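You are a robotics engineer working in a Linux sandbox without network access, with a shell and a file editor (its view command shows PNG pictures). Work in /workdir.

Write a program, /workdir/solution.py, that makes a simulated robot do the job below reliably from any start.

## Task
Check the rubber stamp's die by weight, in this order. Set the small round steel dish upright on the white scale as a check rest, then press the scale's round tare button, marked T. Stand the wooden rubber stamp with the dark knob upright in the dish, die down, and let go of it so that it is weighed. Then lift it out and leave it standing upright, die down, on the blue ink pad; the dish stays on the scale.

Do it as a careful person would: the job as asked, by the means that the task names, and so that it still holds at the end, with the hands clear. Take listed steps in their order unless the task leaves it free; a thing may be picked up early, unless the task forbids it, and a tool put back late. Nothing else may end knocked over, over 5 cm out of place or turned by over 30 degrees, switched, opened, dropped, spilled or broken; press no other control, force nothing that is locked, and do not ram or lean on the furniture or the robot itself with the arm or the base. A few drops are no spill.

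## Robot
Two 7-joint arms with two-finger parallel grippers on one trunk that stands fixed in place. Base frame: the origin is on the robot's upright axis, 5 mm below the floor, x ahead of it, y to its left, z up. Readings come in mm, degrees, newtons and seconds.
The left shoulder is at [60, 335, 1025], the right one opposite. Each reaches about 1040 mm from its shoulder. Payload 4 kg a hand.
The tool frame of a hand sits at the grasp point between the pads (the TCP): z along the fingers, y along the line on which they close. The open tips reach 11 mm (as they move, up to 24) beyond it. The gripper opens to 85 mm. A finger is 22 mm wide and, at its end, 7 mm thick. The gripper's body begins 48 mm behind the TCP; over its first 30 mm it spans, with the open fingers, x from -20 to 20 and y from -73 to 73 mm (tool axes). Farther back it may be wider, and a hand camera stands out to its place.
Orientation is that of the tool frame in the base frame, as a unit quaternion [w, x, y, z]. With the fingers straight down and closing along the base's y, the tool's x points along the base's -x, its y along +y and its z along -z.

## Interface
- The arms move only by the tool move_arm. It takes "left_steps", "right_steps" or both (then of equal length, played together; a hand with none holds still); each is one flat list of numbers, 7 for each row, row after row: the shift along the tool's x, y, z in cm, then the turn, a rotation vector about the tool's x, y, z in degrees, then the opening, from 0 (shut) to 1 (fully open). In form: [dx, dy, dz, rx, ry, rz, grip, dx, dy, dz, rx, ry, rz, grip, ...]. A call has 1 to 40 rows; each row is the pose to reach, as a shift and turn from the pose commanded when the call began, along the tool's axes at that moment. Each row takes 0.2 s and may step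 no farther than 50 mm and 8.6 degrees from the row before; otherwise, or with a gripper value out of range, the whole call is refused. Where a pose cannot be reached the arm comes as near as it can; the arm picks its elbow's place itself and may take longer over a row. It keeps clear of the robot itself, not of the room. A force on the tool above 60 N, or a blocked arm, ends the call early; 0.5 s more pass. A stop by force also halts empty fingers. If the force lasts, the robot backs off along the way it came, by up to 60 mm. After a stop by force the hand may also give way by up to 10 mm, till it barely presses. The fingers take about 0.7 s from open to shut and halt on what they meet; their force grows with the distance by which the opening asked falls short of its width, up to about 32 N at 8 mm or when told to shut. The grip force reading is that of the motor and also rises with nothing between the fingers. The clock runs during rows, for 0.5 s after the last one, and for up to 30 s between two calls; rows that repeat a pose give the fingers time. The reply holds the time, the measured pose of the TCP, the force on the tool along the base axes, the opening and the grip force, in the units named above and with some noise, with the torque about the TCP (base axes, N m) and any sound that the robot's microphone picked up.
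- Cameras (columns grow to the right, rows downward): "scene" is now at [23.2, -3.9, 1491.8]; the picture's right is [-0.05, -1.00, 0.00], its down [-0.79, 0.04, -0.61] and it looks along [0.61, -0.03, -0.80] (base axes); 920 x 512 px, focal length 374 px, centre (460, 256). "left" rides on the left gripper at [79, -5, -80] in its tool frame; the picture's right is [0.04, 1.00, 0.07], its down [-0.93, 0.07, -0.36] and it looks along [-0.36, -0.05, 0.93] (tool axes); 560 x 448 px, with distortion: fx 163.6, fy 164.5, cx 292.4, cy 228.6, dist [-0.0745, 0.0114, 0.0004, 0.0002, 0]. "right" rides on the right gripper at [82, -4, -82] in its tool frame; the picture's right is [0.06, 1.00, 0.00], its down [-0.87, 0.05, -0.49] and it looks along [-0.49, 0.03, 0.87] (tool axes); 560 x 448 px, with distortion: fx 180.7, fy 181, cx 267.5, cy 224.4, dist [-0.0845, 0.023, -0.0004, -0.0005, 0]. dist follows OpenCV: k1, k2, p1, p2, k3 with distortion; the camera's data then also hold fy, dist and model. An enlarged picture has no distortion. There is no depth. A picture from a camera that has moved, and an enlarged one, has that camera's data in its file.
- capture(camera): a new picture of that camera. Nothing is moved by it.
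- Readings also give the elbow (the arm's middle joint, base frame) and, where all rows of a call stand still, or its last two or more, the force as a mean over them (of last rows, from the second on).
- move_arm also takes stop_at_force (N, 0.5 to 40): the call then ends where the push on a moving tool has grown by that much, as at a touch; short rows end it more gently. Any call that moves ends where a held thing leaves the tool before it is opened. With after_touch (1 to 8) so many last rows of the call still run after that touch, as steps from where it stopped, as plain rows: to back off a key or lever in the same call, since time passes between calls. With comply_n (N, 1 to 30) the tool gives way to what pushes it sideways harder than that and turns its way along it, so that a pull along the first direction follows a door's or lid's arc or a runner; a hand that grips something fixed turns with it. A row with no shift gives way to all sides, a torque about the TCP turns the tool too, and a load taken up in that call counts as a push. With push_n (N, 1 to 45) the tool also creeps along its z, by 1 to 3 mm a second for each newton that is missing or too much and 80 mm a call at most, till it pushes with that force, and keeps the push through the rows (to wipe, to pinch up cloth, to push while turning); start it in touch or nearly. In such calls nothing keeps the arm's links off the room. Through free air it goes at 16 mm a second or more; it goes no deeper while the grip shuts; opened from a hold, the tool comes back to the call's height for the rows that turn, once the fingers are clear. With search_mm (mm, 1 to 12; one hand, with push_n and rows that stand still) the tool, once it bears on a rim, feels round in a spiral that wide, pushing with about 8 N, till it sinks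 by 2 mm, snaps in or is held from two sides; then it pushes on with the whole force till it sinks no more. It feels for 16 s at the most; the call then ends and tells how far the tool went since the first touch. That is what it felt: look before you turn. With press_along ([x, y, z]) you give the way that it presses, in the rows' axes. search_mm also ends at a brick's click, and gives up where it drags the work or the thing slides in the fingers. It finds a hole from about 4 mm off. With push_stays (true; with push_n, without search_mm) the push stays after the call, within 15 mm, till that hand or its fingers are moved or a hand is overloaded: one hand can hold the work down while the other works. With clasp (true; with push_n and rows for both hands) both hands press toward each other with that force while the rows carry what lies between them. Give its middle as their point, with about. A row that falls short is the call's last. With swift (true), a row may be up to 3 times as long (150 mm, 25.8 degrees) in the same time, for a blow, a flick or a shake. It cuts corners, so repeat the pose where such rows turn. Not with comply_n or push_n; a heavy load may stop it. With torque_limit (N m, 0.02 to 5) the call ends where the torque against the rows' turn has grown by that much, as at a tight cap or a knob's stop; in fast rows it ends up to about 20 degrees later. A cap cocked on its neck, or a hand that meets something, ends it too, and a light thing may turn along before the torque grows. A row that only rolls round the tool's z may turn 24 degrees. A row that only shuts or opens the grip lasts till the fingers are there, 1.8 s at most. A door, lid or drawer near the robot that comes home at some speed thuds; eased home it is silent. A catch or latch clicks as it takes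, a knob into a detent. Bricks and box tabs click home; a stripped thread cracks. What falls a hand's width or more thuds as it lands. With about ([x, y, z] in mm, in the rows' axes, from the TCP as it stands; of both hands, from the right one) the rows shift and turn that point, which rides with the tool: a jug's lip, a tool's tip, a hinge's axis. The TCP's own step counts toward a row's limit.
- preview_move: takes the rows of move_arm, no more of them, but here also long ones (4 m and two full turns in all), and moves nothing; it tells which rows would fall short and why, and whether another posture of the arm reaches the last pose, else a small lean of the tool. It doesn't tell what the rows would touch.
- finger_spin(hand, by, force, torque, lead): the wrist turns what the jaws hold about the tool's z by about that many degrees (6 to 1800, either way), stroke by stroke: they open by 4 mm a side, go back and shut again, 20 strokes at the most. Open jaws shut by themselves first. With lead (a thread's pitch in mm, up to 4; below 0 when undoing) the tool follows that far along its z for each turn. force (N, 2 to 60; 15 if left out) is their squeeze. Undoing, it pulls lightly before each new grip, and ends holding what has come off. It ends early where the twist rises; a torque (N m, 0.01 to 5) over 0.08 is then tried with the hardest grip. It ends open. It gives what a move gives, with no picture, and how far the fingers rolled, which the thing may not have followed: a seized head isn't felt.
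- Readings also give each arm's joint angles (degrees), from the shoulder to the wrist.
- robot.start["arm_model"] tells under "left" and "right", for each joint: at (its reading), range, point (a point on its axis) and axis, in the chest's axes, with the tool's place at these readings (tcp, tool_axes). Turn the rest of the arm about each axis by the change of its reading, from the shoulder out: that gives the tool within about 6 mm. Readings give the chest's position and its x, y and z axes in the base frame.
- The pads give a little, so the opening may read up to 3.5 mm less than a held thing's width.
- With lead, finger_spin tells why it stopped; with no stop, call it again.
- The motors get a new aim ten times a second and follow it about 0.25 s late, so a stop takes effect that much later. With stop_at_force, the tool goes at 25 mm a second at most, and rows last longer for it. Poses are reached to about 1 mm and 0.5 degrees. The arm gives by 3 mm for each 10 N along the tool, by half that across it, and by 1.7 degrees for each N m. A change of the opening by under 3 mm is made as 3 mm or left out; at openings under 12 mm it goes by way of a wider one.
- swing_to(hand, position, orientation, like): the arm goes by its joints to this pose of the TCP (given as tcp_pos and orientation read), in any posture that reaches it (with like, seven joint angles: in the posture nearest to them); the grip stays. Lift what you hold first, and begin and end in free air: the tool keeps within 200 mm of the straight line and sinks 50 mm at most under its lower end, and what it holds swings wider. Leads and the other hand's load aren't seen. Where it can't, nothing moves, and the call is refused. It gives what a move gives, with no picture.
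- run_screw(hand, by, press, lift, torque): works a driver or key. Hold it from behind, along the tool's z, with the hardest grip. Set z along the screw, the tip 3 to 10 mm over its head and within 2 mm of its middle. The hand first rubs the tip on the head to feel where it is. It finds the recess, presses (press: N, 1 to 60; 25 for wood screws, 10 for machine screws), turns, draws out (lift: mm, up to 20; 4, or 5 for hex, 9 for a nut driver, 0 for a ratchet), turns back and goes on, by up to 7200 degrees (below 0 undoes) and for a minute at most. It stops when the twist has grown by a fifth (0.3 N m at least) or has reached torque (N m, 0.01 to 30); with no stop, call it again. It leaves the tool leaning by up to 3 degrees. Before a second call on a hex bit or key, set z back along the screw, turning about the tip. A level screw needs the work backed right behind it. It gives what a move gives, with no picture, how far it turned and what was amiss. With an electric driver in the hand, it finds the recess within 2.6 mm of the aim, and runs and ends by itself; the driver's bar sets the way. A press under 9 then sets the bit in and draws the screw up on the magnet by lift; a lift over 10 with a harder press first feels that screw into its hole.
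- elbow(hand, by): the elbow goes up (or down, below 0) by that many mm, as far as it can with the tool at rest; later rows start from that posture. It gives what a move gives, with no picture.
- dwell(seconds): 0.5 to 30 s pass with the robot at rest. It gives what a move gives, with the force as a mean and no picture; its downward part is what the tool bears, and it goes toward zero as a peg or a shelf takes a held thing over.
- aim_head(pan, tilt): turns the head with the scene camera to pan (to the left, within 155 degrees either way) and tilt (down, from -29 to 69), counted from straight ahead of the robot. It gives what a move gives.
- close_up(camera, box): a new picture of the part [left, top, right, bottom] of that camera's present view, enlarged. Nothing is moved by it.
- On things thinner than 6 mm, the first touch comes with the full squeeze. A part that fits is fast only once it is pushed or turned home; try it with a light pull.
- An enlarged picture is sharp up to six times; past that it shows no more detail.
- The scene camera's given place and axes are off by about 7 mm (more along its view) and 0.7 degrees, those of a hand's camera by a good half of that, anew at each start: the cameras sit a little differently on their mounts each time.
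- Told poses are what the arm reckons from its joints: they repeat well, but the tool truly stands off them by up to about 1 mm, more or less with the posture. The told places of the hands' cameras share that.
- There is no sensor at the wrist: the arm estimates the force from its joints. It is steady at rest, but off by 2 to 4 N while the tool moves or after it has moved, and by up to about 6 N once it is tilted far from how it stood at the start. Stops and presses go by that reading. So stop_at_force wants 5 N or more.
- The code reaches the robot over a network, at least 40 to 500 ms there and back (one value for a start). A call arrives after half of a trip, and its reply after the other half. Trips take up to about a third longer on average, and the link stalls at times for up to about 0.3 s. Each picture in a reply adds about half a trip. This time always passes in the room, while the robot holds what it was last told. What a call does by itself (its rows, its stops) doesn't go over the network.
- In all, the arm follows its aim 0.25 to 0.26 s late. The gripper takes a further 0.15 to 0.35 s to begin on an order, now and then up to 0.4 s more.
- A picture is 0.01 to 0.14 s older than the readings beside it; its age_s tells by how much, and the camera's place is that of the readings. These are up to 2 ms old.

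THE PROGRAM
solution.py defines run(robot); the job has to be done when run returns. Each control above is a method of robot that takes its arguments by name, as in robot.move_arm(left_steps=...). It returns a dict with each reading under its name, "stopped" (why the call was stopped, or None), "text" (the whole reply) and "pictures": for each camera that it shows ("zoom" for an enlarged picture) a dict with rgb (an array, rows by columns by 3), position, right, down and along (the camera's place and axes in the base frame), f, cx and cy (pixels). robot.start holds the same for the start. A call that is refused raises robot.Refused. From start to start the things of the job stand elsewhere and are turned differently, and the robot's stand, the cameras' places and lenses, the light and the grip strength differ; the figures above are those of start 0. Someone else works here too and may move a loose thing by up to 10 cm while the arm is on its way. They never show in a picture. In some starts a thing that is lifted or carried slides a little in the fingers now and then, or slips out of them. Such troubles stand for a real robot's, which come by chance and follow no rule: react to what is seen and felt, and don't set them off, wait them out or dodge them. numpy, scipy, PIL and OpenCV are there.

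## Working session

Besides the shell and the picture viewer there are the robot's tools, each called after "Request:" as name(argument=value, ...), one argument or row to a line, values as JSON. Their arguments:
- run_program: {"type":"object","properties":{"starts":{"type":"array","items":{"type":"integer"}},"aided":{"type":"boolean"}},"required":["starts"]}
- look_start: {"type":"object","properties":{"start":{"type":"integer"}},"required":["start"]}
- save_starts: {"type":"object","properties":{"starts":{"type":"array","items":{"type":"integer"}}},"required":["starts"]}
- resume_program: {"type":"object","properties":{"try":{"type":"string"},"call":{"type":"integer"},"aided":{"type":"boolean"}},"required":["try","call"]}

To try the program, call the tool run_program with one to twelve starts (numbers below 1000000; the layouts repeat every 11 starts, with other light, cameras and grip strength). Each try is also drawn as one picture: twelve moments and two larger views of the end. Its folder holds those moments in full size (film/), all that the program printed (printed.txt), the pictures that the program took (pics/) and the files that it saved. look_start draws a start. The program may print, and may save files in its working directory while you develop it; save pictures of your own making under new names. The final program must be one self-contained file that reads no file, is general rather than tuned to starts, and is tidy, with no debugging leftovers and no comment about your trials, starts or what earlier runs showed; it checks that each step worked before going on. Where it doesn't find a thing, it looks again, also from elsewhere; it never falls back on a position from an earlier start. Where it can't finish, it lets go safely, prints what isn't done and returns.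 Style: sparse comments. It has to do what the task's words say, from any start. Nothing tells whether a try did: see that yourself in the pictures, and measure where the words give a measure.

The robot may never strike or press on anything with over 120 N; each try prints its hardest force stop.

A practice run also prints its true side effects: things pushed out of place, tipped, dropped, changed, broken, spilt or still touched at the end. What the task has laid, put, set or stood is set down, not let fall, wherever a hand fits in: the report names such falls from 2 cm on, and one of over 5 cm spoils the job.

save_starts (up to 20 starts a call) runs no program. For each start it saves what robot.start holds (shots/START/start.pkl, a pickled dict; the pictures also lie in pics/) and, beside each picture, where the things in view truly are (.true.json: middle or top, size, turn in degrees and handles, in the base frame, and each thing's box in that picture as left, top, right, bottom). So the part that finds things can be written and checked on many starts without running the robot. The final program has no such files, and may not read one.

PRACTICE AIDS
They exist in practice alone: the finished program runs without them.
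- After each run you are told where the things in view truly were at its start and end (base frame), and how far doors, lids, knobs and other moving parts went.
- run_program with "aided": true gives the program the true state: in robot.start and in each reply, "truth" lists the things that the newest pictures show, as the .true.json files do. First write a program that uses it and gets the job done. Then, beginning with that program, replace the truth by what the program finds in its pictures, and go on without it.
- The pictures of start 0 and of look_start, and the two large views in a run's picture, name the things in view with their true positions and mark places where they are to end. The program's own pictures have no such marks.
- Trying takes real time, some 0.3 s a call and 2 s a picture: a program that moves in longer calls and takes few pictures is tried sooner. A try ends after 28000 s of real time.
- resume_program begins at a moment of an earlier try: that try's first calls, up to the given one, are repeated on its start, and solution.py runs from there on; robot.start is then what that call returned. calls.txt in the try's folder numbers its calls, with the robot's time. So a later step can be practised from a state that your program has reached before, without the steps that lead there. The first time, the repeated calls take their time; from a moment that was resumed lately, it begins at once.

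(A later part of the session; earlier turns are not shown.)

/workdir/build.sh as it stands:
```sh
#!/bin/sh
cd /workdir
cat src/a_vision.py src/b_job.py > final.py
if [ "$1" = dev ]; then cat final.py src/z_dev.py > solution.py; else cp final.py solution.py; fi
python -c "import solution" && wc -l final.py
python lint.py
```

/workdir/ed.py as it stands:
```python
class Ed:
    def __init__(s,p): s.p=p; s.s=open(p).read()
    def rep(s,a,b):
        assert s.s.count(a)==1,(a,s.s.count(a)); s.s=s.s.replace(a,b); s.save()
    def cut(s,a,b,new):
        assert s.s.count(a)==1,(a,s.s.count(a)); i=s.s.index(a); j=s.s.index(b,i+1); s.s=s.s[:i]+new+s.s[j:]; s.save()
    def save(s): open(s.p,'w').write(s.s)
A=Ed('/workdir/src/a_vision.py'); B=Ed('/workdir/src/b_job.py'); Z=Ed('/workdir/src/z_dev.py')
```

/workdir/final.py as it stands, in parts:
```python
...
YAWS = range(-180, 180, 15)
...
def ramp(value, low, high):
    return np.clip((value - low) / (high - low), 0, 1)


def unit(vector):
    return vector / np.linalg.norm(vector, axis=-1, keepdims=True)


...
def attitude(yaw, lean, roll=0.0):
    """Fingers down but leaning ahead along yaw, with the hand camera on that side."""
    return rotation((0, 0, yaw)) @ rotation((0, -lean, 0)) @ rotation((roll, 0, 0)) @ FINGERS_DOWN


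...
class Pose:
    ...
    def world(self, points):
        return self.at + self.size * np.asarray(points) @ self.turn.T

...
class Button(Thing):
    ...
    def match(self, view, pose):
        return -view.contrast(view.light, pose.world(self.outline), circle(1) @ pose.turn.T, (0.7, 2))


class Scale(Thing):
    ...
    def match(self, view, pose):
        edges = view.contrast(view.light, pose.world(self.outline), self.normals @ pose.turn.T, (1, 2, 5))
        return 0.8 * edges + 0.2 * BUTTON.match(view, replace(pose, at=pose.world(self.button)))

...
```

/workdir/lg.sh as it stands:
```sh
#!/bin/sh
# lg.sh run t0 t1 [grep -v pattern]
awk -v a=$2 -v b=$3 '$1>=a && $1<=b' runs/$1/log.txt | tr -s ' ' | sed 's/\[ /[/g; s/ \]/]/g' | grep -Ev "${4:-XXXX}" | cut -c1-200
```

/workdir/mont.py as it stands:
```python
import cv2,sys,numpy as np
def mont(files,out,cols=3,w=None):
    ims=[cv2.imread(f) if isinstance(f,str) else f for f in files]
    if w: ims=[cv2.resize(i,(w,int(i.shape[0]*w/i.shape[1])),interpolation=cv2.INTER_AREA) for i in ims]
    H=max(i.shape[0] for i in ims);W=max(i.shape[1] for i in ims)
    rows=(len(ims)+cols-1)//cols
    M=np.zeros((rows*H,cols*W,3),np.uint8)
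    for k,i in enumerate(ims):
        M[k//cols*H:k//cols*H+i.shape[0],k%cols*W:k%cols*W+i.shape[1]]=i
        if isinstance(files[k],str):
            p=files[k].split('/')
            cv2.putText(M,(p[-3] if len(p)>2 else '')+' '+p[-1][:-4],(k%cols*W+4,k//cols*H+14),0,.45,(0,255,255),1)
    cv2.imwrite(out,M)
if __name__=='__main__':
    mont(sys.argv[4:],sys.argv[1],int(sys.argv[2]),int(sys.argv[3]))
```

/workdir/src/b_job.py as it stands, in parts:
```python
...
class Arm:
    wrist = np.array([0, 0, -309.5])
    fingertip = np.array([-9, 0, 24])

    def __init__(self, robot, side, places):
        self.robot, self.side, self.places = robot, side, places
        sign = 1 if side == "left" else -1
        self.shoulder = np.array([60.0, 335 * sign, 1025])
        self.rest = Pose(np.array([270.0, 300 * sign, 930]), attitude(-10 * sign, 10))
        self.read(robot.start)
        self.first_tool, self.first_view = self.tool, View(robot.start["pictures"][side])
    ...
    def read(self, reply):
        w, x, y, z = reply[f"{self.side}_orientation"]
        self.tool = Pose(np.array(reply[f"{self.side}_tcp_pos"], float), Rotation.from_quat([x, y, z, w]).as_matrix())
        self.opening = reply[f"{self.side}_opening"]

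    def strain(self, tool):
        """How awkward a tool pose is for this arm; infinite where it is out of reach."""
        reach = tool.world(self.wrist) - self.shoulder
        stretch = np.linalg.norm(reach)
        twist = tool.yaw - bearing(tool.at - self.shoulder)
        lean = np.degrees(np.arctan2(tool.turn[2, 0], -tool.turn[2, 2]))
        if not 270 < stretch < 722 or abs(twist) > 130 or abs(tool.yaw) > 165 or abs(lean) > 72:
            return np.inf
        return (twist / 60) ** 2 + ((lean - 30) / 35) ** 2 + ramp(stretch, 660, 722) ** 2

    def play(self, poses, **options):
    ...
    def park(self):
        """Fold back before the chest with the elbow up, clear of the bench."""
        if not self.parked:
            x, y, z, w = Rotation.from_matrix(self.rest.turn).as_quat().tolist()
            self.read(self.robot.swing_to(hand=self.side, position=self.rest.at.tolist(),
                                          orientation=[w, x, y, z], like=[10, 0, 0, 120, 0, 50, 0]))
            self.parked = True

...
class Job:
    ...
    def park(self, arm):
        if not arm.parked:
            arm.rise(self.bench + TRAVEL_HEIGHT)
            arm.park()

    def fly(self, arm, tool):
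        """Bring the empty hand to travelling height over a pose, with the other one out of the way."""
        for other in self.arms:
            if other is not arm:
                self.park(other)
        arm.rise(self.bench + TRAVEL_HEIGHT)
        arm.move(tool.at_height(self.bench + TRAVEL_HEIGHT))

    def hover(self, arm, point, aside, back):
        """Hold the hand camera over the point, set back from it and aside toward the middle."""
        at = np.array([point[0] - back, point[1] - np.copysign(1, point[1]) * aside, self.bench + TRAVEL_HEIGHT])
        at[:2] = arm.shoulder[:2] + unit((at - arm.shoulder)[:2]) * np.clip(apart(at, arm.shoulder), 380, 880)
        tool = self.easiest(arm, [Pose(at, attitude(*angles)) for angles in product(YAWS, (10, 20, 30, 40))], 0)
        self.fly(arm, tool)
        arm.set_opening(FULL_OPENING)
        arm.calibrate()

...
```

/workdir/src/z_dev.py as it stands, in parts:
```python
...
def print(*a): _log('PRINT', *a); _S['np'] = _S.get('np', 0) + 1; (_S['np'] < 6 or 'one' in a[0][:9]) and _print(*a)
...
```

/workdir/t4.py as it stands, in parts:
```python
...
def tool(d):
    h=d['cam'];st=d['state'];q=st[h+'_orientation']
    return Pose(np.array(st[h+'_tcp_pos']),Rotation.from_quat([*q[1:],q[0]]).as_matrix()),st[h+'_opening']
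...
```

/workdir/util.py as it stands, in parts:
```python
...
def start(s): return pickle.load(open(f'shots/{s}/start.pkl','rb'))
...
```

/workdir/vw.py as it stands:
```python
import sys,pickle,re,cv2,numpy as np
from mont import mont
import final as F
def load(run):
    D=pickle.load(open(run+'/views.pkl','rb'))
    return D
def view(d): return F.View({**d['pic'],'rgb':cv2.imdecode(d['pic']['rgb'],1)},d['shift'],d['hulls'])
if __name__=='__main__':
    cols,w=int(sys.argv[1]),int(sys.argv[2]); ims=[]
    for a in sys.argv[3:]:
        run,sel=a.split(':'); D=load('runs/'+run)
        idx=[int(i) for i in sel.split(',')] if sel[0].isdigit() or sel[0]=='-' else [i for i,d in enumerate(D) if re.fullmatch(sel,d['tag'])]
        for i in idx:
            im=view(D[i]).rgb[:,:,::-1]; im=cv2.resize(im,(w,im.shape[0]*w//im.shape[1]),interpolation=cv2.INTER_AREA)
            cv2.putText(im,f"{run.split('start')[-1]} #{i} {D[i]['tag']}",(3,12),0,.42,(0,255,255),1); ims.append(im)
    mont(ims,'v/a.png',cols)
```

```bash
cd /workdir && grep -E " (mo|sw) l " runs/010_start43/log.txt | tr -s ' ' | sed 's/\[ /[/g' | cut -c1-140 | awk 'NR<26'; echo; for d in runs/010_start*; do echo $d $(grep -E " sw " $d/log.txt | tr -s ' ' | sed 's/\[ /[/g' | sed -E 's/.* sw (.) .* J (\[[^]]*\]).*/\1\2/' | tr '\n' ' '); done
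```

```text
 7.3 sw l 0 [270.1 300.1 929.9] [-10 10 0] o 85.1 J [-8 -11 -13 141 -5 40 10] E [-23 324 1437] 
 114.1 mo l 18 [562.6 375.1 905.4] [30 40 0] o 85.1 J [46 30 50 126 66 -1 -102] E [216 180 1386] 
 116.4 mo l 3 [549. 447.4 904.8] [30 40 0] o 85.1 J [42 34 64 129 68 -17 -96] E [246 173 1369] 
 121.5 mo l 18 [582.9 81.3 904.3] [-30 30 0] o 85.1 J [56 35 47 107 114 -33 -118] E [204 133 1367] 
 123.7 mo l 3 [578.9 -8.1 905.7] [-30 30 0] o 85.1 J [66 40 51 100 118 -34 -134] E [179 81 1343] 
 126.3 mo l 4 [628.8 88.7 904.6] [-30 30 0] o 85.1 J [50 39 47 100 114 -37 -117] E [238 130 1349] 
 129.6 mo l 4 [630.4 -6.5 904.6] [-30 30 0] o 85.1 J [60 45 50 90 119 -39 -135] E [219 74 1319] 
 133.3 mo l 4 [628.3 87.3 905.9] [-30 30 0] o 85.1 J [51 39 48 99 115 -38 -119] E [236 127 1348] 
 136.4 mo l 4 [630.4 -6.7 904.4] [-30 30 0] o 85.1 J [60 45 51 91 118 -39 -134] E [217 73 1319] 
 143.9 mo l 6 [681.9 143.7 906.1] [-15 30 0] o 85.1 J [48 44 54 94 116 -39 -132] E [264 112 1321] 
 147.8 mo l 3 [673. 216.8 905.9] [-15 30 0] o 85.1 J [41 41 52 98 113 -39 -121] E [277 152 1338] 
 154.3 mo l 4 [725.6 234.7 904.6] [0 30 0] o 85.1 J [43 50 59 88 117 -43 -145] E [305 116 1292] 
 155.8 mo l 1 [725.6 234.5 904.6] [0 30 0] o 56.4 J [43 50 59 88 117 -42 -145] E [305 116 1292] 
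 158.1 mo l 7 9 [725. 234.3 871.7] [0 30 0] o 56.4 J [42 52 56 90 113 -38 -140] E [315 115 1281] 
 162.0 mo l 10 9 [725. 234.1 825.5] [0 30 0] o 56.4 J [40 55 52 91 107 -34 -136] E [333 115 1262] 
 164.0 mo l 1 [725. 233.8 825.9] [0 30 0] o 27.6 J [40 55 52 91 107 -34 -136] E [333 115 1262] 
 165.5 mo l 4 [725. 233.7 851.3] [0 30 0] o 27.6 J [41 53 54 90 111 -37 -139] E [323 114 1272] 
 170.9 mo l 23 [684.7 -16.2 894.9] [-42 30 0] o 27.1 J [48 50 45 78 117 -47 -123] E [282 91 1290] 
 174.0 mo l 2 [684.7 -16.6 895.3] [-37 30 0] o 27.1 J [50 50 47 78 117 -46 -128] E [274 82 1289] 
 176.8 mo l 10 7 [683.8 -15.8 856.2] [-37 30 0] o 27.1 J [50 53 44 81 113 -41 -124] E [285 77 1275] 
 179.8 mo l 29 5 [684. -16.3 850.2] [-37 30 0] o 27.1 J [50 53 44 81 112 -41 -123] E [287 76 1272] row 11 (left hand): TOUCH; the 
 181.7 mo l 23 6 [684.1 -16.2 850.2] [-37 30 0] o 27.1 J [50 53 44 81 112 -41 -123] E [287 76 1272] row 6 (left hand): TOUCH; the c 
 183.0 mo l 1 [684.1 -15.3 850.4] [-37 30 0] o 55.9 J [49 53 44 81 112 -41 -123] E [287 76 1272] 
 184.3 mo l 3 [684.3 -15.9 904.6] [-37 30 0] o 55.9 J [51 50 48 78 118 -47 -129] E [270 82 1292] 
 186.5 mo l 4 [632.2 87.6 905.3] [-30 30 0] o 55.9 J [51 40 48 98 114 -39 -118] E [239 123 1345] 

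runs/010_start40 l[-10 -11 -13 141 -6 40 10] r[-8 -11 -12 141 -5 40 9] r[-7 -11 -11 141 -5 40 9] l[-8 -11 -11 141 -5 40 10] r[-10 -11 -13 141 -6 40 10] l[-7 -12 -11 141 -5 40 10]
runs/010_start41 l[-8 -11 -13 141 -5 40 9] r[-10 -12 -14 141 -6 40 11] r[-6 -11 -11 141 -5 40 9] l[-7 -11 -11 141 -5 40 10]
runs/010_start42 l[-10 -11 -14 141 -6 40 10] r[-7 -11 -11 141 -5 40 10] r[-8 -11 -12 141 -5 40 9] l[-6 -11 -10 141 -5 40 9] r[-8 -11 -12 141 -5 40 10] l[-6 -11 -10 141 -5 40 9]
runs/010_start43 l[-8 -11 -13 141 -5 40 10] r[-10 -11 -13 141 -6 40 10] r[-10 -11 -14 141 -6 40 10] l[-7 -11 -12 141 -5 40 9]
runs/010_start44 l[-8 -11 -12 141 -5 40 10] r[-7 -11 -11 141 -5 40 10] r[-7 -11 -11 141 -5 40 9] l[-7 -11 -12 141 -5 40 9] r[-9 -11 -13 141 -5 40 10] l[-7 -11 -12 141 -5 40 9] r[-8 -11 -12 141 -5 40 9] l[-9 -12 -13 141 -6 40 10] r[-8 -11 -12 141 -5 40 10]
runs/010_start45 l[-7 -11 -12 141 -5 40 9] r[-9 -11 -12 141 -6 40 10] r[-7 -12 -11 141 -5 40 9] l[-5 -11 -10 141 -5 40 9] r[-8 -12 -12 141 -5 40 10] l[-8 -11 -12 141 -5 40 10] r[-7 -11 -11 141 -5 40 10] l[-10 -11 -13 141 -6 40 11] r[-8 -11 -12 141 -5 40 10]
runs/010_start46 l[-9 -11 -13 141 -5 40 10] r[-8 -11 -12 141 -5 40 10] r[-6 -11 -10 141 -4 40 9] l[-7 -11 -11 141 -5 40 10]
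runs/010_start47 l[-10 -11 -14 141 -6 40 10] r[-6 -11 -11 141 -5 40 9] r[-8 -11 -12 141 -5 40 10] l[-8 -11 -12 141 -5 40 9]
runs/010_start48 l[-7 -11 -12 141 -5 40 9] r[-6 -11 -10 141 -5 40 9] r[-8 -11 -12 141 -6 40 10] l[-8 -11 -12 141 -5 40 10]
runs/010_start49 l[-10 -11 -14 141 -5 40 10] r[-10 -11 -14 141 -6 40 10] r[-7 -11 -11 141 -5 40 9] l[-6 -11 -11 141 -5 40 9]
runs/010_start50 l[-9 -11 -13 141 -5 40 10] r[-8 -11 -12 141 -5 40 10] l[-6 -11 -10 141 -5 40 9] r[-6 -11 -10 141 -4 40 9] l[-7 -11 -11 141 -5 40 9]
runs/010_start51 l[-10 -11 -14 141 -6 40 10] r[-10 -11 -14 141 -5 40 10] r[-8 -11 -12 141 -6 40 10] l[-7 -11 -11 141 -5 40 9] r[-7 -11 -11 141 -5 40 10] l[-8 -11 -12 141 -5 40 10]
```

```bash
cd /workdir && python vw.py 4 380 010_start41:30,31,60 010_start45:31,60 010_start51:60,61,62
```

```text
(no output)
```

View /workdir/v/a.png

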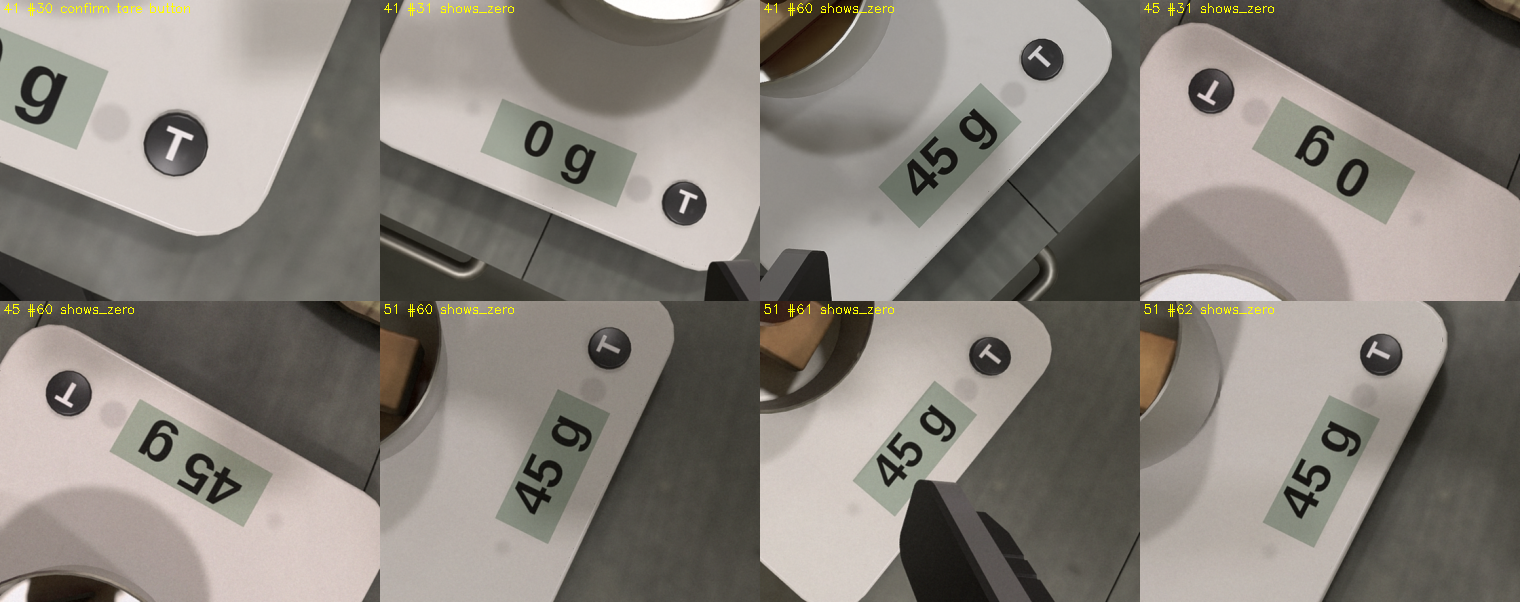

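```bash
cd /workdir && cat > js.py <<'EOF'
import re,sys,glob,numpy as np
import final as F
def bend(side,at,ang):
    T=F.Pose(at,F.attitude(*ang)); sh=np.array([60,335 if side=='l' else -335,1025.])
    r=T.world([0,0,-309.5])-sh; d=np.linalg.norm(r)
    g=np.degrees(np.arccos(np.clip((d*d+314**2-421**2)/(2*d*314),-1,1))); el=np.degrees(np.arcsin(r[2]/d))
    z=T.turn[:,2]
    return 90-g+el-np.degrees(np.arctan2(z[:2]@F.unit(r[:2]),-z[2]))
def rows(d):
    for l in open(d+'/log.txt'):
        m=re.match(r'\s*([\d.]+)\s+mo (.) .*?\[(.*?)\] \[(.*?)\] o (\S+) J \[(.*?)\] E \[(.*?)\]',l)
        if m:
            f=lambda s:np.array(s.split(),float)
            yield float(m[1]),m[2],f(m[3]),f(m[4]),f(m[6]),f(m[7])
if __name__=='__main__':
  for d in sorted(glob.glob('runs/'+sys.argv[1]+'_start*')):
    R=list(rows(d)); out=d[-8:]
    for s in 'lr':
        r=[x for x in R if x[1]==s]
        if not r: continue
        J=np.array([x[4] for x in r]); E=np.array([x[5] for x in r]); b=np.array([bend(s,x[2],x[3]) for x in r])
        out+=f" | {s} J3 {J[:,2].min():4.0f} {J[:,2].max():4.0f} J5 {J[:,4].min():4.0f} {J[:,4].max():4.0f} J6 {J[:,5].min():4.0f} {J[:,5].max():4.0f} J7 {J[:,6].min():4.0f} {J[:,6].max():4.0f} Ez {E[:,2].min():4.0f} Ey {abs(E[:,1]).max():4.0f} b {b.min():4.0f}"
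    print(out)
EOF
python js.py 010; python js.py 008; python - <<'EOF'
import pickle
s=pickle.load(open('/workdir/shots/0/start.pkl','rb'))
m=s['arm_model']['left']
print(m.keys() if isinstance(m,dict) else type(m))
print(m)
EOF
```

```text
_start40 | l J3  -23    8 J5   11   19 J6    8   33 J7  -32    7 Ez 1291 Ey  380 b    7 | r J3  -24   -5 J5   22   36 J6    5   46 J7  -40  -16 Ez 1270 Ey  399 b    4
_start41 | l J3  -23   52 J5    2   18 J6    0   55 J7  -39   16 Ez 1281 Ey  441 b   -1 | r J3  -28    3 J5   20   32 J6   -4   36 J7  -32  -11 Ez 1309 Ey  383 b   -3
_start42 | l J3  -40   -5 J5   24   31 J6    3   38 J7  -36    9 Ez 1272 Ey  376 b    3 | r J3  -28   32 J5   22   36 J6    4   32 J7  -58  -16 Ez 1315 Ey  451 b    2
_start43 | l J3   44  112 J5   64  119 J6 -102   -1 J7 -176  -74 Ez 1017 Ey  225 b   -7 | r J3  -27   -7 J5   19   30 J6    7   45 J7  -30  -12 Ez 1290 Ey  338 b    6
_start44 | l J3  -35   40 J5    0   42 J6    2   47 J7  -52   -7 Ez 1262 Ey  491 b    1 | r J3  -27   59 J5   -6   34 J6   -2   52 J7  -80    3 Ez 1267 Ey  389 b   -3
_start45 | l J3  -18   -7 J5   13   17 J6   11   16 J7  -14   -5 Ez 1393 Ey  312 b   11 | r J3  -29   50 J5   -2   25 J6    2   65 J7  -84    4 Ez 1230 Ey  386 b    2
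_start46 | l J3  -41   14 J5   31   55 J6    9   68 J7 -104   -2 Ez 1240 Ey  583 b    6 | r J3  -30  -13 J5   28   38 J6   14   35 J7  -40  -14 Ez 1263 Ey  398 b   12
_start47 | l J3  -57    2 J5   39   59 J6   10   69 J7 -117  -14 Ez 1304 Ey  551 b    5 | r J3  -26   -7 J5   18   32 J6   13   54 J7  -31   -9 Ez 1250 Ey  385 b   12
_start48 | l J3  -30   -2 J5   19   27 J6    2   34 J7  -28   -3 Ez 1286 Ey  405 b    2 | r J3  -25  -13 J5   25   35 J6   20   58 J7  -35  -16 Ez 1226 Ey  395 b   17
_start49 | l J3  -28   40 J5   -4    9 J6   -3   47 J7  -30   22 Ez 1221 Ey  402 b   -3 | r J3  -24   33 J5   22   30 J6    8   54 J7  -58  -10 Ez 1197 Ey  404 b    6
_start50 | l J3  -22    7 J5   -3   30 J6    6   40 J7  -24   19 Ez 1253 Ey  384 b    6 | r J3  -11    2 J5    4    9 J6   12   60 J7  -14    4 Ez 1200 Ey  344 b   12
_start51 | l J3  -25    8 J5   12   20 J6    8   35 J7  -38    5 Ez 1287 Ey  406 b    8 | r J3  -25   -5 J5   20   38 J6    4   45 J7  -41  -12 Ez 1271 Ey  397 b    4
_start10 | l J3  -21   38 J5  -14    6 J6   -6   63 J7  -67   20 Ez 1217 Ey  458 b   -6 | r J3  -26   -6 J5   19   32 J6    6   45 J7  -31  -11 Ez 1291 Ey  339 b    6
_start12 | l J3  -18   -5 J5   14   18 J6   12   16 J7  -15   -6 Ez 1392 Ey  313 b   12 | r J3  -26   50 J5   -2   24 J6    2   64 J7  -84    4 Ez 1229 Ey  384 b    3
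_start14 | l J3  -56    5 J5   41   59 J6   11   66 J7 -117  -12 Ez 1296 Ey  549 b    5 | r J3  -25   -4 J5   18   31 J6   10   54 J7  -32  -10 Ez 1250 Ey  385 b   10
_start16 | l J3  -39   42 J5  -47   46 J6  -81   82 J7  -27   78 Ez 1200 Ey  460 b  -60 | r J3  -37   34 J5  -30   31 J6    6   53 J7  -58   54 Ez 1195 Ey  427 b    6
_start17 | l J3  -22    6 J5   -2   30 J6    7   40 J7  -24   19 Ez 1254 Ey  385 b    8 | r J3  -11    2 J5    4    9 J6   12   55 J7  -14    3 Ez 1229 Ey  347 b   13
_start19 | l J3  -20   52 J5    7   21 J6   -2   49 J7  -64   -1 Ez 1274 Ey  398 b   -3 | r J3  -27    3 J5   20   33 J6   -4   37 J7  -32  -12 Ez 1305 Ey  386 b   -4
_start20 | l J3  -39    4 J5   23   30 J6    7   40 J7  -39   11 Ez 1283 Ey  369 b    5 | r J3  -26   32 J5   23   35 J6   -4   32 J7  -54  -14 Ez 1332 Ey  447 b   -5
_start21 | l J3  -22   38 J5   -8    9 J6   -6   62 J7  -69   15 Ez 1223 Ey  461 b   -6 | r J3  -27   -7 J5   21   34 J6    7   46 J7  -31  -13 Ez 1289 Ey  343 b    6
_start22 | l J3  -34   41 J5   -3   42 J6    1   56 J7  -68   -6 Ez 1247 Ey  480 b    1 | r J3  -25   55 J5   -1   34 J6   -1   52 J7  -84    1 Ez 1278 Ey  392 b   -2
_start24 | l J3  -37   16 J5   -9   52 J6    9   72 J7 -100   17 Ez 1237 Ey  453 b    6 | r J3  -28  -10 J5   24   35 J6   13   35 J7  -36  -11 Ez 1263 Ey  394 b   12
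_start26 | l J3  -33   -6 J5   27   34 J6    4   38 J7  -38   -8 Ez 1278 Ey  417 b    2 | r J3  -25  -14 J5   26   37 J6   20   58 J7  -34  -15 Ez 1224 Ey  400 b   17
_start29 | l J3  -24    6 J5   11   18 J6    9   32 J7  -36    7 Ez 1294 Ey  383 b    8 | r J3  -25   -4 J5   18   31 J6    4   45 J7  -35  -13 Ez 1273 Ey  388 b    4
dict_keys(['at', 'range', 'point', 'axis', 'slides', 'tcp', 'tool_axes'])
{'at': [-1.13, 32.22, -39.65, 74.46, 20.25, 80.22, 142.54], 'range': [[-175.0, 175.0], [-126.0, 126.0], [-175.0, 175.0], [2.0, 145.0], [-175.0, 175.0], [-117.0, 117.0], [-175.0, 175.0]], 'point': [[60.0, 330.0, -128.4], [59.9, 335.4, 0.0], [171.9, 344.0, 178.0], [280.7, 341.2, 358.1], [440.4, 211.3, 325.1], [523.2, 147.6, 307.2], [523.3, 147.5, 139.8]], 'axis': [[0.0, 0.0, -1.0], [-0.0197, 0.9998, 0.0], [0.5331, 0.0105, 0.846], [0.5246, 0.7804, -0.3402], [0.7824, -0.5995, -0.1688], [0.6084, 0.7937, 0.001], [0.0014, 0.0001, -1.0]], 'slides': [False, False, False, False, False, False, False], 'tcp': [523.5, 147.5, -2.3], 'tool_axes': [[-1.0, 0.0003, -0.0014], [0.0003, 1.0, 0.0001], [0.0014, 0.0001, -1.0]]}
```

```bash
cd /workdir && cat > e2.py <<'EOF'
from ed import *
B.rep('''    wrist = np.array([0, 0, -309.5])
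''','''    upper_arm, forearm = 421, 314
    wrist = np.array([0, 0, -309.5])
''')
B.rep('''        self.opening = reply[f"{self.side}_opening"]
''','''        self.opening = reply[f"{self.side}_opening"]
        roll, bend = reply[f"{self.side}_joint angles"][4:6]
        self.flipped = abs(roll) > 80 or bend < -10
''')
B.rep('''        return (twist / 60) ** 2 + ((lean - 30) / 35) ** 2 + ramp(stretch, 660, 722) ** 2
''','''        # A wrist that straightens out may flip the whole arm, so it is best kept bent.
        at_wrist = np.arccos((stretch ** 2 + self.forearm ** 2 - self.upper_arm ** 2) / (2 * stretch * self.forearm))
        dip = np.arctan2(-tool.turn[2, 2], tool.turn[:2, 2] @ unit(reach[:2]))
        bend = np.degrees(dip - at_wrist + np.arcsin(reach[2] / stretch))
        return (twist / 60) ** 2 + ((lean - 30) / 35) ** 2 + ramp(stretch, 660, 722) ** 2 + 2 * ramp(bend, 28, 0) ** 2
''')
B.rep('''            if other is not arm:
                self.park(other)''','''            if other is not arm or other.flipped:
                self.park(other)''')
B.rep("product(YAWS, (10, 20, 30, 40))], 0)","product(YAWS, range(0, 41, 10))], 0)")
EOF
python e2.py && ./build.sh dev
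```

```text
1061 final.py
NAME varied 318
NAME varied 316
NAME trouble 741
```

Request:
run_program(
  starts=[43,52,53,54,55,56,57,58,59,60,61,62],
  aided=true,
)

```text
start 43: the program ran to its end; ended at 295 s after 172 calls; force stops 0; side effects: none; picture: runs/011_start43/film.png
truly, at the start (base frame, mm): steel thinner dish middle [697.0, -225.0, 776.0], turned -170.0 degrees; kitchen scale middle [681.0, -25.0, 765.0], turned -25.0 degrees; kitchen scale tare button middle [695.0, -126.0, 775.0], slid to -0.0 (shut 0.0, open 2.0); rubber stamp middle [727.0, 234.0, 795.0], turned -112.0 degrees; ink pad top [614.0, 465.0, 770.0], turned 176.0 degrees; ink pad middle [611.0, 430.0, 764.0], turned 176.0 degrees
truly, at the end (base frame, mm): steel thinner dish middle [685.0, -19.0, 794.0], turned -148.0 degrees; kitchen scale middle [681.0, -25.0, 765.0], turned -25.0 degrees; kitchen scale tare button middle [695.0, -126.0, 775.0], slid to -0.0 (shut 0.0, open 2.0); rubber stamp middle [612.0, 466.0, 809.0], turned 177.0 degrees; ink pad top [614.0, 465.0, 770.0], turned 176.0 degrees; ink pad middle [611.0, 430.0, 764.0], turned 176.0 degrees
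truly, parts that move: kitchen scale tare button slides from 0 (shut) to 2 (open) mm: -0 at the start, -0 to 2 on the way, -0 at the end; left bench drawer slides from 0 (shut) to 320 (open) mm: 0 at the start, 0 to 0 on the way, 0 at the end
Done.

start 52: the program ran to its end; ended at 356 s after 197 calls; force stops 0; side effects: none; picture: runs/011_start52/film.png
truly, at the start (base frame, mm): steel thinner dish middle [628.0, -378.0, 779.0], turned 77.0 degrees; kitchen scale middle [665.0, -16.0, 768.0], turned -85.0 degrees; kitchen scale tare button middle [584.0, -78.0, 778.0], slid to -0.0 (shut 0.0, open 2.0); rubber stamp middle [733.0, 264.0, 798.0], turned 120.0 degrees; ink pad top [615.0, 398.0, 773.0], turned -103.0 degrees; ink pad middle [650.0, 390.0, 767.0], turned -103.0 degrees; left bench drawer middle [697.0, 63.0, 605.0], slid to 0.0 (shut 0.0, open 320.0)
truly, at the end (base frame, mm): steel thinner dish middle [674.0, -15.0, 797.0], turned 105.0 degrees; kitchen scale middle [665.0, -16.0, 768.0], turned -85.0 degrees; kitchen scale tare button middle [584.0, -78.0, 778.0], slid to -0.0 (shut 0.0, open 2.0); rubber stamp middle [614.0, 397.0, 812.0], turned 74.0 degrees; ink pad top [615.0, 398.0, 773.0], turned -103.0 degrees; ink pad middle [650.0, 390.0, 767.0], turned -103.0 degrees
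truly, parts that move: kitchen scale tare button slides from 0 (shut) to 2 (open) mm: -0 at the start, -0 to 1 on the way, -0 at the end; left bench drawer slides from 0 (shut) to 320 (open) mm: 0 at the start, 0 to 0 on the way, 0 at the end
Setback: the dish slipped out of the fingers
Done.

start 53: the program ran to its end; ended at 3541 s after 1558 calls; force stops 0; side effects: none; picture: runs/011_start53/film.png
truly, at the start (base frame, mm): steel thinner dish middle [696.0, -451.0, 778.0], turned 139.0 degrees; kitchen scale middle [654.0, -106.0, 767.0], turned -93.0 degrees; kitchen scale tare button middle [565.0, -156.0, 777.0], slid to -0.0 (shut 0.0, open 2.0); rubber stamp middle [677.0, 78.0, 797.0], turned 136.0 degrees; ink pad top [611.0, 255.0, 772.0], turned 9.0 degrees; ink pad middle [605.0, 291.0, 766.0], turned 9.0 degrees; rubber band middle [762.0, -628.0, 760.0]
truly, at the end (base frame, mm): steel thinner dish middle [696.0, -451.0, 778.0], turned 139.0 degrees; kitchen scale middle [654.0, -106.0, 767.0], turned -93.0 degrees; kitchen scale tare button middle [565.0, -156.0, 777.0], slid to -0.0 (shut 0.0, open 2.0); rubber stamp middle [677.0, 78.0, 797.0], turned 136.0 degrees; ink pad top [611.0, 255.0, 772.0], turned 9.0 degrees; ink pad middle [605.0, 291.0, 766.0], turned 9.0 degrees
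truly, parts that move: kitchen scale tare button slides from 0 (shut) to 2 (open) mm: -0 at the start, -0 to -0 on the way, -0 at the end; left bench drawer slides from 0 (shut) to 320 (open) mm: 0 at the start, 0 to 0 on the way, 0 at the end
Setback: the dish is not to be seen
Setback: the dish is not to be seen
Setback: the dish is not to be seen
Setback: the dish is not to be seen
Setback: the dish is not to be seen
Not done: set the dish on the scale; tare the scale; weigh the stamp in the dish; stand the stamp on the ink pad

start 54: the program ran to its end; ended at 287 s after 171 calls; force stops 0; side effects: none; picture: runs/011_start54/film.png
truly, at the start (base frame, mm): steel thinner dish middle [697.0, -225.0, 776.0], turned -170.0 degrees; kitchen scale middle [681.0, -25.0, 765.0], turned -25.0 degrees; kitchen scale tare button middle [695.0, -126.0, 775.0], slid to -0.0 (shut 0.0, open 2.0); rubber stamp middle [727.0, 234.0, 795.0], turned -112.0 degrees; ink pad top [614.0, 465.0, 770.0], turned 176.0 degrees; ink pad middle [611.0, 430.0, 764.0], turned 176.0 degrees
truly, at the end (base frame, mm): steel thinner dish middle [685.0, -18.0, 794.0], turned -148.0 degrees; kitchen scale middle [681.0, -25.0, 765.0], turned -25.0 degrees; kitchen scale tare button middle [695.0, -126.0, 775.0], slid to -0.0 (shut 0.0, open 2.0); rubber stamp middle [612.0, 465.0, 809.0], turned 175.0 degrees; ink pad top [614.0, 465.0, 770.0], turned 176.0 degrees; ink pad middle [611.0, 430.0, 764.0], turned 176.0 degrees
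truly, parts that move: kitchen scale tare button slides from 0 (shut) to 2 (open) mm: -0 at the start, -0 to 0.3 on the way, -0 at the end; left bench drawer slides from 0 (shut) to 320 (open) mm: 0 at the start, 0 to 0 on the way, 0 at the end
Done.

start 55: the program ran to its end; ended at 351 s after 178 calls; force stops 0; side effects: none; picture: runs/011_start55/film.png
truly, at the start (base frame, mm): steel thinner dish middle [647.0, -511.0, 775.0], turned -57.0 degrees; kitchen scale middle [661.0, -125.0, 764.0], turned -90.0 degrees; kitchen scale tare button middle [575.0, -180.0, 774.0], slid to -0.0 (shut 0.0, open 2.0); rubber stamp middle [574.0, 107.0, 794.0], turned 100.0 degrees; ink pad top [676.0, 427.0, 769.0], turned 87.0 degrees; rubber band middle [707.0, -665.0, 757.0]; rubber band middle [722.0, -692.0, 756.0]; red jar lid middle [780.0, -746.0, 851.0], turned -93.0 degrees; rubber band middle [671.0, -758.0, 757.0]; rubber band middle [681.0, -769.0, 757.0]; rubber band middle [691.0, -767.0, 756.0]; cardboard disc middle [605.0, -795.0, 757.0], turned -50.0 degrees; black pigment jar middle [780.0, -746.0, 805.0], turned -93.0 degrees
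truly, at the end (base frame, mm): steel thinner dish middle [668.0, -124.0, 793.0], turned -19.0 degrees; kitchen scale middle [661.0, -125.0, 764.0], turned -90.0 degrees; kitchen scale tare button middle [575.0, -180.0, 774.0], slid to -0.0 (shut 0.0, open 2.0); rubber stamp middle [676.0, 425.0, 808.0], turned 87.0 degrees; ink pad top [677.0, 427.0, 769.0], turned 87.0 degrees; ink pad middle [641.0, 429.0, 763.0], turned 87.0 degrees
truly, parts that move: kitchen scale tare button slides from 0 (shut) to 2 (open) mm: -0 at the start, -0 to 1.1 on the way, -0 at the end; left bench drawer slides from 0 (shut) to 320 (open) mm: 0 at the start, 0 to 0 on the way, 0 at the end
Done.

start 56: the program ran to its end; ended at 305 s after 177 calls; force stops 0; side effects: none; picture: runs/011_start56/film.png
truly, at the start (base frame, mm): steel thinner dish middle [742.0, -510.0, 777.0], turned -11.0 degrees; kitchen scale middle [638.0, -187.0, 766.0], turned 76.0 degrees; kitchen scale tare button middle [735.0, -155.0, 776.0], slid to -0.0 (shut 0.0, open 2.0); rubber stamp middle [686.0, -25.0, 796.0], turned 15.0 degrees; ink pad top [635.0, 206.0, 771.0], turned -123.0 degrees; ink pad middle [665.0, 186.0, 765.0], turned -123.0 degrees; checked cloth middle [844.0, -282.0, 759.0], its own corners [[820.0, -148.0, 759.0], [780.0, -413.0, 759.0], [759.0, -383.0, 761.0], [844.0, -136.0, 760.0]], 50% lying open; rubber band middle [694.0, -746.0, 759.0]; left bench drawer middle [719.0, -35.0, 603.0], slid to 0.0 (shut 0.0, open 320.0)
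truly, at the end (base frame, mm): steel thinner dish middle [632.0, -185.0, 795.0], turned 24.0 degrees; kitchen scale middle [638.0, -187.0, 766.0], turned 76.0 degrees; kitchen scale tare button middle [735.0, -155.0, 776.0], slid to -0.0 (shut 0.0, open 2.0); rubber stamp middle [635.0, 206.0, 810.0], turned 57.0 degrees; ink pad top [635.0, 206.0, 771.0], turned -123.0 degrees; ink pad middle [665.0, 186.0, 765.0], turned -123.0 degrees
truly, parts that move: kitchen scale tare button slides from 0 (shut) to 2 (open) mm: -0 at the start, -0 to 1.7 on the way, -0 at the end; left bench drawer slides from 0 (shut) to 320 (open) mm: 0 at the start, 0 to 0 on the way, 0 at the end; press lamp switch turns from -12 (shut) to 12 (open) degrees: -12 at the start, -12 to -12 on the way, -12 at the end
Done.

start 57: the program ran to its end; ended at 379 s after 189 calls; force stops 0; side effects: none; picture: runs/011_start57/film.png
truly, at the start (base frame, mm): steel thinner dish middle [789.0, -289.0, 762.0], turned 119.0 degrees; kitchen scale middle [692.0, -49.0, 750.0], turned -90.0 degrees; kitchen scale tare button middle [605.0, -103.0, 761.0], slid to -0.0 (shut 0.0, open 2.0); rubber stamp middle [676.0, 266.0, 780.0], turned 46.0 degrees; ink pad top [749.0, 600.0, 755.0], turned 84.0 degrees; wooden ink paddle middle [719.0, -869.0, 857.0], turned -86.0 degrees; paddle tin middle [690.0, -871.0, 796.0], turned -86.0 degrees
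truly, at the end (base frame, mm): steel thinner dish middle [700.0, -49.0, 780.0], turned 136.0 degrees; kitchen scale middle [692.0, -49.0, 750.0], turned -90.0 degrees; kitchen scale tare button middle [605.0, -103.0, 761.0], slid to -0.0 (shut 0.0, open 2.0); rubber stamp middle [748.0, 599.0, 795.0], turned 82.0 degrees; ink pad top [749.0, 600.0, 756.0], turned 84.0 degrees
truly, parts that move: kitchen scale tare button slides from 0 (shut) to 2 (open) mm: -0 at the start, -0 to 2 on the way, -0 at the end; left bench drawer slides from 0 (shut) to 320 (open) mm: 0 at the start, 0 to 0 on the way, 0 at the end
Setback: the dish is no longer where it was
Done.

start 58: the program ran to its end; ended at 326 s after 176 calls; force stops 0; side effects: none; picture: runs/011_start58/film.png
truly, at the start (base frame, mm): steel thinner dish middle [805.0, -356.0, 778.0], turned -37.0 degrees; kitchen scale middle [655.0, -26.0, 767.0], turned 27.0 degrees; kitchen scale tare button middle [742.0, -78.0, 777.0], slid to -0.0 (shut 0.0, open 2.0); rubber stamp middle [608.0, 406.0, 797.0], turned -137.0 degrees; ink pad top [674.0, 569.0, 772.0], turned 76.0 degrees; cardboard disc middle [776.0, -712.0, 760.0], turned 81.0 degrees; wooden ink paddle middle [756.0, -897.0, 873.0], turned -83.0 degrees
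truly, at the end (base frame, mm): steel thinner dish middle [654.0, 10.0, 796.0], turned -14.0 degrees; kitchen scale middle [655.0, -26.0, 767.0], turned 27.0 degrees; kitchen scale tare button middle [742.0, -78.0, 777.0], slid to -0.0 (shut 0.0, open 2.0); rubber stamp middle [672.0, 567.0, 811.0], turned -104.0 degrees; ink pad top [674.0, 569.0, 772.0], turned 76.0 degrees
truly, parts that move: kitchen scale tare button slides from 0 (shut) to 2 (open) mm: -0 at the start, -0 to 0.8 on the way, -0 at the end; left bench drawer slides from 0 (shut) to 320 (open) mm: 0 at the start, 0 to 0 on the way, 0 at the end
Done.

start 59: the program ran to its end; ended at 284 s after 175 calls; force stops 0; side effects: none; picture: runs/011_start59/film.png
truly, at the start (base frame, mm): steel thinner dish middle [821.0, -362.0, 777.0], turned 0.0 degrees; kitchen scale middle [708.0, -26.0, 766.0], turned 159.0 degrees; kitchen scale tare button middle [688.0, 74.0, 776.0], slid to -0.0 (shut 0.0, open 2.0); rubber stamp middle [641.0, 209.0, 796.0], turned 25.0 degrees; ink pad top [602.0, 269.0, 771.0], turned 21.0 degrees; ink pad middle [589.0, 303.0, 765.0], turned 21.0 degrees
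truly, at the end (base frame, mm): steel thinner dish middle [706.0, -36.0, 795.0], turned 10.0 degrees; kitchen scale middle [708.0, -26.0, 766.0], turned 159.0 degrees; kitchen scale tare button middle [688.0, 74.0, 776.0], slid to -0.0 (shut 0.0, open 2.0); rubber stamp middle [601.0, 269.0, 810.0], turned 21.0 degrees; ink pad top [602.0, 269.0, 771.0], turned 21.0 degrees; ink pad middle [589.0, 303.0, 765.0], turned 21.0 degrees
truly, parts that move: kitchen scale tare button slides from 0 (shut) to 2 (open) mm: -0 at the start, -0 to 1.2 on the way, -0 at the end; left bench drawer slides from 0 (shut) to 320 (open) mm: 0 at the start, 0 to 0 on the way, 0 at the end
Done.

start 60: the program ran to its end; ended at 357 s after 170 calls; force stops 0; side effects: none; picture: runs/011_start60/film.png
truly, at the start (base frame, mm): steel thinner dish middle [720.0, -408.0, 768.0], turned 27.0 degrees; kitchen scale middle [794.0, -10.0, 757.0], turned -66.0 degrees; kitchen scale tare button middle [738.0, -94.0, 767.0], slid to -0.0 (shut 0.0, open 2.0); rubber stamp middle [631.0, 233.0, 786.0], turned -122.0 degrees; ink pad top [651.0, 435.0, 761.0], turned 125.0 degrees; ink pad middle [622.0, 414.0, 756.0], turned 125.0 degrees; wooden ink paddle middle [704.0, -881.0, 863.0], turned -87.0 degrees; paddle tin middle [676.0, -882.0, 802.0], turned -87.0 degrees; cardboard disc middle [738.0, -704.0, 749.0], turned 34.0 degrees
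truly, at the end (base frame, mm): steel thinner dish middle [803.0, -5.0, 786.0], turned 87.0 degrees; kitchen scale middle [795.0, -10.0, 757.0], turned -66.0 degrees; kitchen scale tare button middle [738.0, -94.0, 767.0], slid to -0.0 (shut 0.0, open 2.0); rubber stamp middle [651.0, 434.0, 801.0], turned -55.0 degrees; ink pad top [651.0, 435.0, 762.0], turned 125.0 degrees; ink pad middle [622.0, 414.0, 756.0], turned 125.0 degrees
truly, parts that move: kitchen scale tare button slides from 0 (shut) to 2 (open) mm: -0 at the start, -0 to -0 on the way, -0 at the end; left bench drawer slides from 0 (shut) to 320 (open) mm: 0 at the start, 0 to 0 on the way, 0 at the end
Done.

start 61: the program ran to its end; ended at 347 s after 193 calls; force stops 0; side effects: none; picture: runs/011_start61/film.png
truly, at the start (base frame, mm): steel thinner dish middle [760.0, -346.0, 766.0], turned 7.0 degrees; kitchen scale middle [776.0, 24.0, 756.0], turned -154.0 degrees; kitchen scale tare button middle [689.0, 77.0, 765.0], slid to -0.0 (shut 0.0, open 2.0); rubber stamp middle [749.0, 305.0, 785.0], turned -132.0 degrees; ink pad top [668.0, 354.0, 760.0], turned 65.0 degrees; ink pad middle [635.0, 369.0, 754.0], turned 65.0 degrees; wooden ink paddle middle [668.0, -895.0, 861.0], turned -88.0 degrees; paddle tin middle [640.0, -896.0, 801.0], turned -88.0 degrees
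truly, at the end (base frame, mm): steel thinner dish middle [779.0, 18.0, 785.0], turned 82.0 degrees; kitchen scale middle [776.0, 23.0, 756.0], turned -155.0 degrees; kitchen scale tare button middle [689.0, 77.0, 765.0], slid to -0.0 (shut 0.0, open 2.0); rubber stamp middle [667.0, 353.0, 799.0], turned -116.0 degrees; ink pad top [668.0, 354.0, 760.0], turned 65.0 degrees; ink pad middle [635.0, 369.0, 754.0], turned 65.0 degrees
truly, parts that move: kitchen scale tare button slides from 0 (shut) to 2 (open) mm: -0 at the start, -0 to 1.3 on the way, -0 at the end; left bench drawer slides from 0 (shut) to 320 (open) mm: 0 at the start, 0 to 0 on the way, 0 at the end
Setback: the dish slipped out of the fingers
Done.

start 62: the program ran to its end; ended at 326 s after 197 calls; force stops 0; side effects: none; picture: runs/011_start62/film.png
truly, at the start (base frame, mm): steel thinner dish middle [703.0, -302.0, 761.0], turned -20.0 degrees; kitchen scale middle [671.0, -62.0, 750.0], turned -6.0 degrees; rubber stamp middle [661.0, 163.0, 780.0], turned 78.0 degrees; ink pad top [741.0, 371.0, 755.0], turned 120.0 degrees
truly, at the end (base frame, mm): steel thinner dish middle [673.0, -54.0, 779.0], turned -9.0 degrees; kitchen scale middle [671.0, -62.0, 750.0], turned -6.0 degrees; kitchen scale tare button middle [716.0, -154.0, 760.0], slid to -0.0 (shut 0.0, open 2.0); rubber stamp middle [741.0, 372.0, 794.0], turned 120.0 degrees; ink pad top [741.0, 371.0, 755.0], turned 120.0 degrees
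truly, parts that move: kitchen scale tare button slides from 0 (shut) to 2 (open) mm: -0 at the start, -0 to 0.9 on the way, -0 at the end; left bench drawer slides from 0 (shut) to 320 (open) mm: 0 at the start, 0 to 0 on the way, 0 at the end
Done.
```

```bash
cd /workdir && ./lg.sh 011_start53 0 75 ' mo | sw ' | head -60; python js.py 011
```

```text
 0.0 inspect scale
 0.0 survey 0
 17.9 find #3 z768 scale [649.1 -97.2 759.] y-93 t0 s1.000 q0.83 | y-93.0 t0 err [-4.9 8.8 -8.]
 17.9 find #4 z768 scale [649.2 -97.2 759.] y-93 t0 s1.000 q0.84 | y-93.0 t0 err [-4.8 8.8 -8.]
 17.9 find #5 z768 scale NONE | true [654.0, -106.0, 767.0] y-93.0 t0
 24.0 cal right 0.61 [-0.3 0.4 12.9]
 24.0 find #7 z776 scale [654.1 -97.6 767.4] y-93 t0 s0.953 q0.82 | y-93.0 t0 err [0.1 8.4 0.4]
 24.0 fit #8 scale [653.8 -97.5 767.5] y-93 t0 s0.950 q0.89 | y-93.0 t0 err [-0.2 8.5 0.5]
 27.4 find #9 z776 scale [654.1 -102.1 767.5] y-93 t0 s0.950 q0.81 | y-93.0 t0 err [0.1 3.9 0.5]
 27.4 fit #10 scale [654. -102. 767.5] y-93 t0 s0.948 q0.88 | y-93.0 t0 err [0. 4. 0.5]
 27.4 TRI [8, 10] scale [656.7 -104.1 756.5] y-93 t0 s0.996 q0.88 | y-93.0 t0 err [2.7 1.9 -10.5]
 27.4 inspect dish
 27.4 find #3 z787 dish [690.2 -440.6 767.7] y0 t2 s0.989 q0.84 | y139.0 t0 err [-5.8 10.4 -10.3]
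 27.4 find #4 z787 dish NONE | true [696.0, -451.0, 778.0] y139.0 t0
 27.4 find #5 z787 dish NONE | true [696.0, -451.0, 778.0] y139.0 t0
 35.3 find #11 z795 dish [698.7 -446.3 776.] y-0 t0 s0.973 q0.79 | y139.0 t0 err [2.7 4.7 -2.]
 35.3 fit #12 dish [699. -446.6 776.1] y-0 t0 s0.967 q0.78 | y139.0 t0 err [3. 4.4 -1.9]
 43.4 find #13 z795 dish [695.5 -458.1 775.8] y-0 t3 s0.986 q0.78 | y139.0 t0 err [-0.5 -7.1 -2.2]
 43.4 fit #14 dish [695.1 -457.9 775.9] y-0 t0 s0.978 q0.78 | y139.0 t0 err [-0.9 -6.9 -2.1]
 43.4 TRI [12, 14] dish [700.6 -458.7 752.4] y-0 t0 s1.077 q0.78 | y139.0 t0 err [4.6 -7.7 -25.6]
 43.4 survey 25
 54.0 find #16 z787 dish [685.9 -441. 767.7] y-0 t1 s0.990 q0.86 | y139.0 t0 err [-10.1 10. -10.3]
 54.0 find #17 z787 dish NONE | true [696.0, -451.0, 778.0] y139.0 t0
 54.0 find #18 z787 dish NONE | true [696.0, -451.0, 778.0] y139.0 t0
 62.7 find #19 z795 dish [699.4 -445.7 776.2] y-0 t1 s0.964 q0.78 | y139.0 t0 err [3.4 5.3 -1.8]
 62.7 fit #20 dish [699.1 -446. 776.1] y0 t0 s0.967 q0.80 | y139.0 t0 err [3.1 5. -1.9]
 70.9 find #21 z795 dish [694.4 -457.8 775.9] y0 t2 s0.981 q0.80 | y139.0 t0 err [-1.6 -6.8 -2.1]
 70.9 fit #22 dish [694.8 -457.7 775.9] y-0 t0 s0.977 q0.78 | y139.0 t0 err [-1.2 -6.7 -2.1]
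 70.9 TRI [20, 22] dish [700.9 -458.8 751.4] y0 t0 s1.082 q0.79 | y139.0 t0 err [4.9 -7.8 -26.6]
 70.9 survey -25
_start43 | l J3  -27   46 J5    7   21 J6   24   63 J7  -98   27 Ez 1257 Ey  501 b   24 | r J3  -27  -14 J5   19   30 J6   24   58 J7  -29   -7 Ez 1263 Ey  344 b   23
_start52 | l J3  -22    3 J5    7   20 J6   23   56 J7  -42   10 Ez 1281 Ey  432 b   23 | r J3  -27   -4 J5   13   30 J6   21   57 J7  -30   -6 Ez 1275 Ey  393 b   20
_start53 | l J3  -33   50 J5    4   29 J6   20   43 J7  -95    4 Ez 1320 Ey  368 b   19 | r J3  -26   52 J5   -3   25 J6   23   66 J7 -101    1 Ez 1244 Ey  387 b   23
_start54 | l J3  -23   56 J5   -1   14 J6   23   62 J7  -89   34 Ez 1251 Ey  488 b   23 | r J3  -27  -15 J5   18   30 J6   24   59 J7  -28   -7 Ez 1260 Ey  343 b   23
_start55 | l J3  -35   50 J5    2   29 J6   21   64 J7  -93    8 Ez 1232 Ey  497 b   19 | r J3  -24   46 J5    4   25 J6   17   59 J7  -92   -1 Ez 1292 Ey  411 b   15
_start56 | l J3  -20  -12 J5   12   16 J6   30   34 J7  -11   -2 Ez 1381 Ey  323 b   29 | r J3  -23   47 J5   -3   22 J6   11   65 J7  -86    3 Ez 1207 Ey  390 b    9
_start57 | l J3  -47   14 J5   29   49 J6   24   66 J7 -104    6 Ez 1232 Ey  599 b   19 | r J3  -33   -7 J5   14   25 J6   23   62 J7  -24   10 Ez 1242 Ey  392 b   21
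_start58 | l J3  -53    2 J5   32   53 J6   29   68 J7 -118   -5 Ez 1289 Ey  544 b   22 | r J3  -27    8 J5   17   27 J6   24   54 J7  -56   -9 Ez 1249 Ey  380 b   21
_start59 | l J3  -23  -11 J5    9   21 J6   22   56 J7  -22   11 Ez 1256 Ey  383 b   21 | r J3  -27    2 J5   18   28 J6   24   57 J7  -43  -11 Ez 1231 Ey  386 b   22
_start60 | l J3  -50   49 J5    2   18 J6   25   74 J7  -95   50 Ez 1160 Ey  512 b   24 | r J3  -27   31 J5   20   33 J6   20   52 J7  -82  -10 Ez 1208 Ey  373 b   18
_start61 | l J3  -23    0 J5    4   31 J6   22   62 J7  -26   11 Ez 1214 Ey  373 b   23 | r J3  -12   20 J5    6   15 J6   23   56 J7  -48    4 Ez 1226 Ey  348 b   22
_start62 | l J3  -24   -5 J5    8   22 J6   23   52 J7  -26    5 Ez 1267 Ey  386 b   22 | r J3  -27  -12 J5   14   25 J6   26   53 J7  -26   -8 Ez 1272 Ey  386 b   25
```

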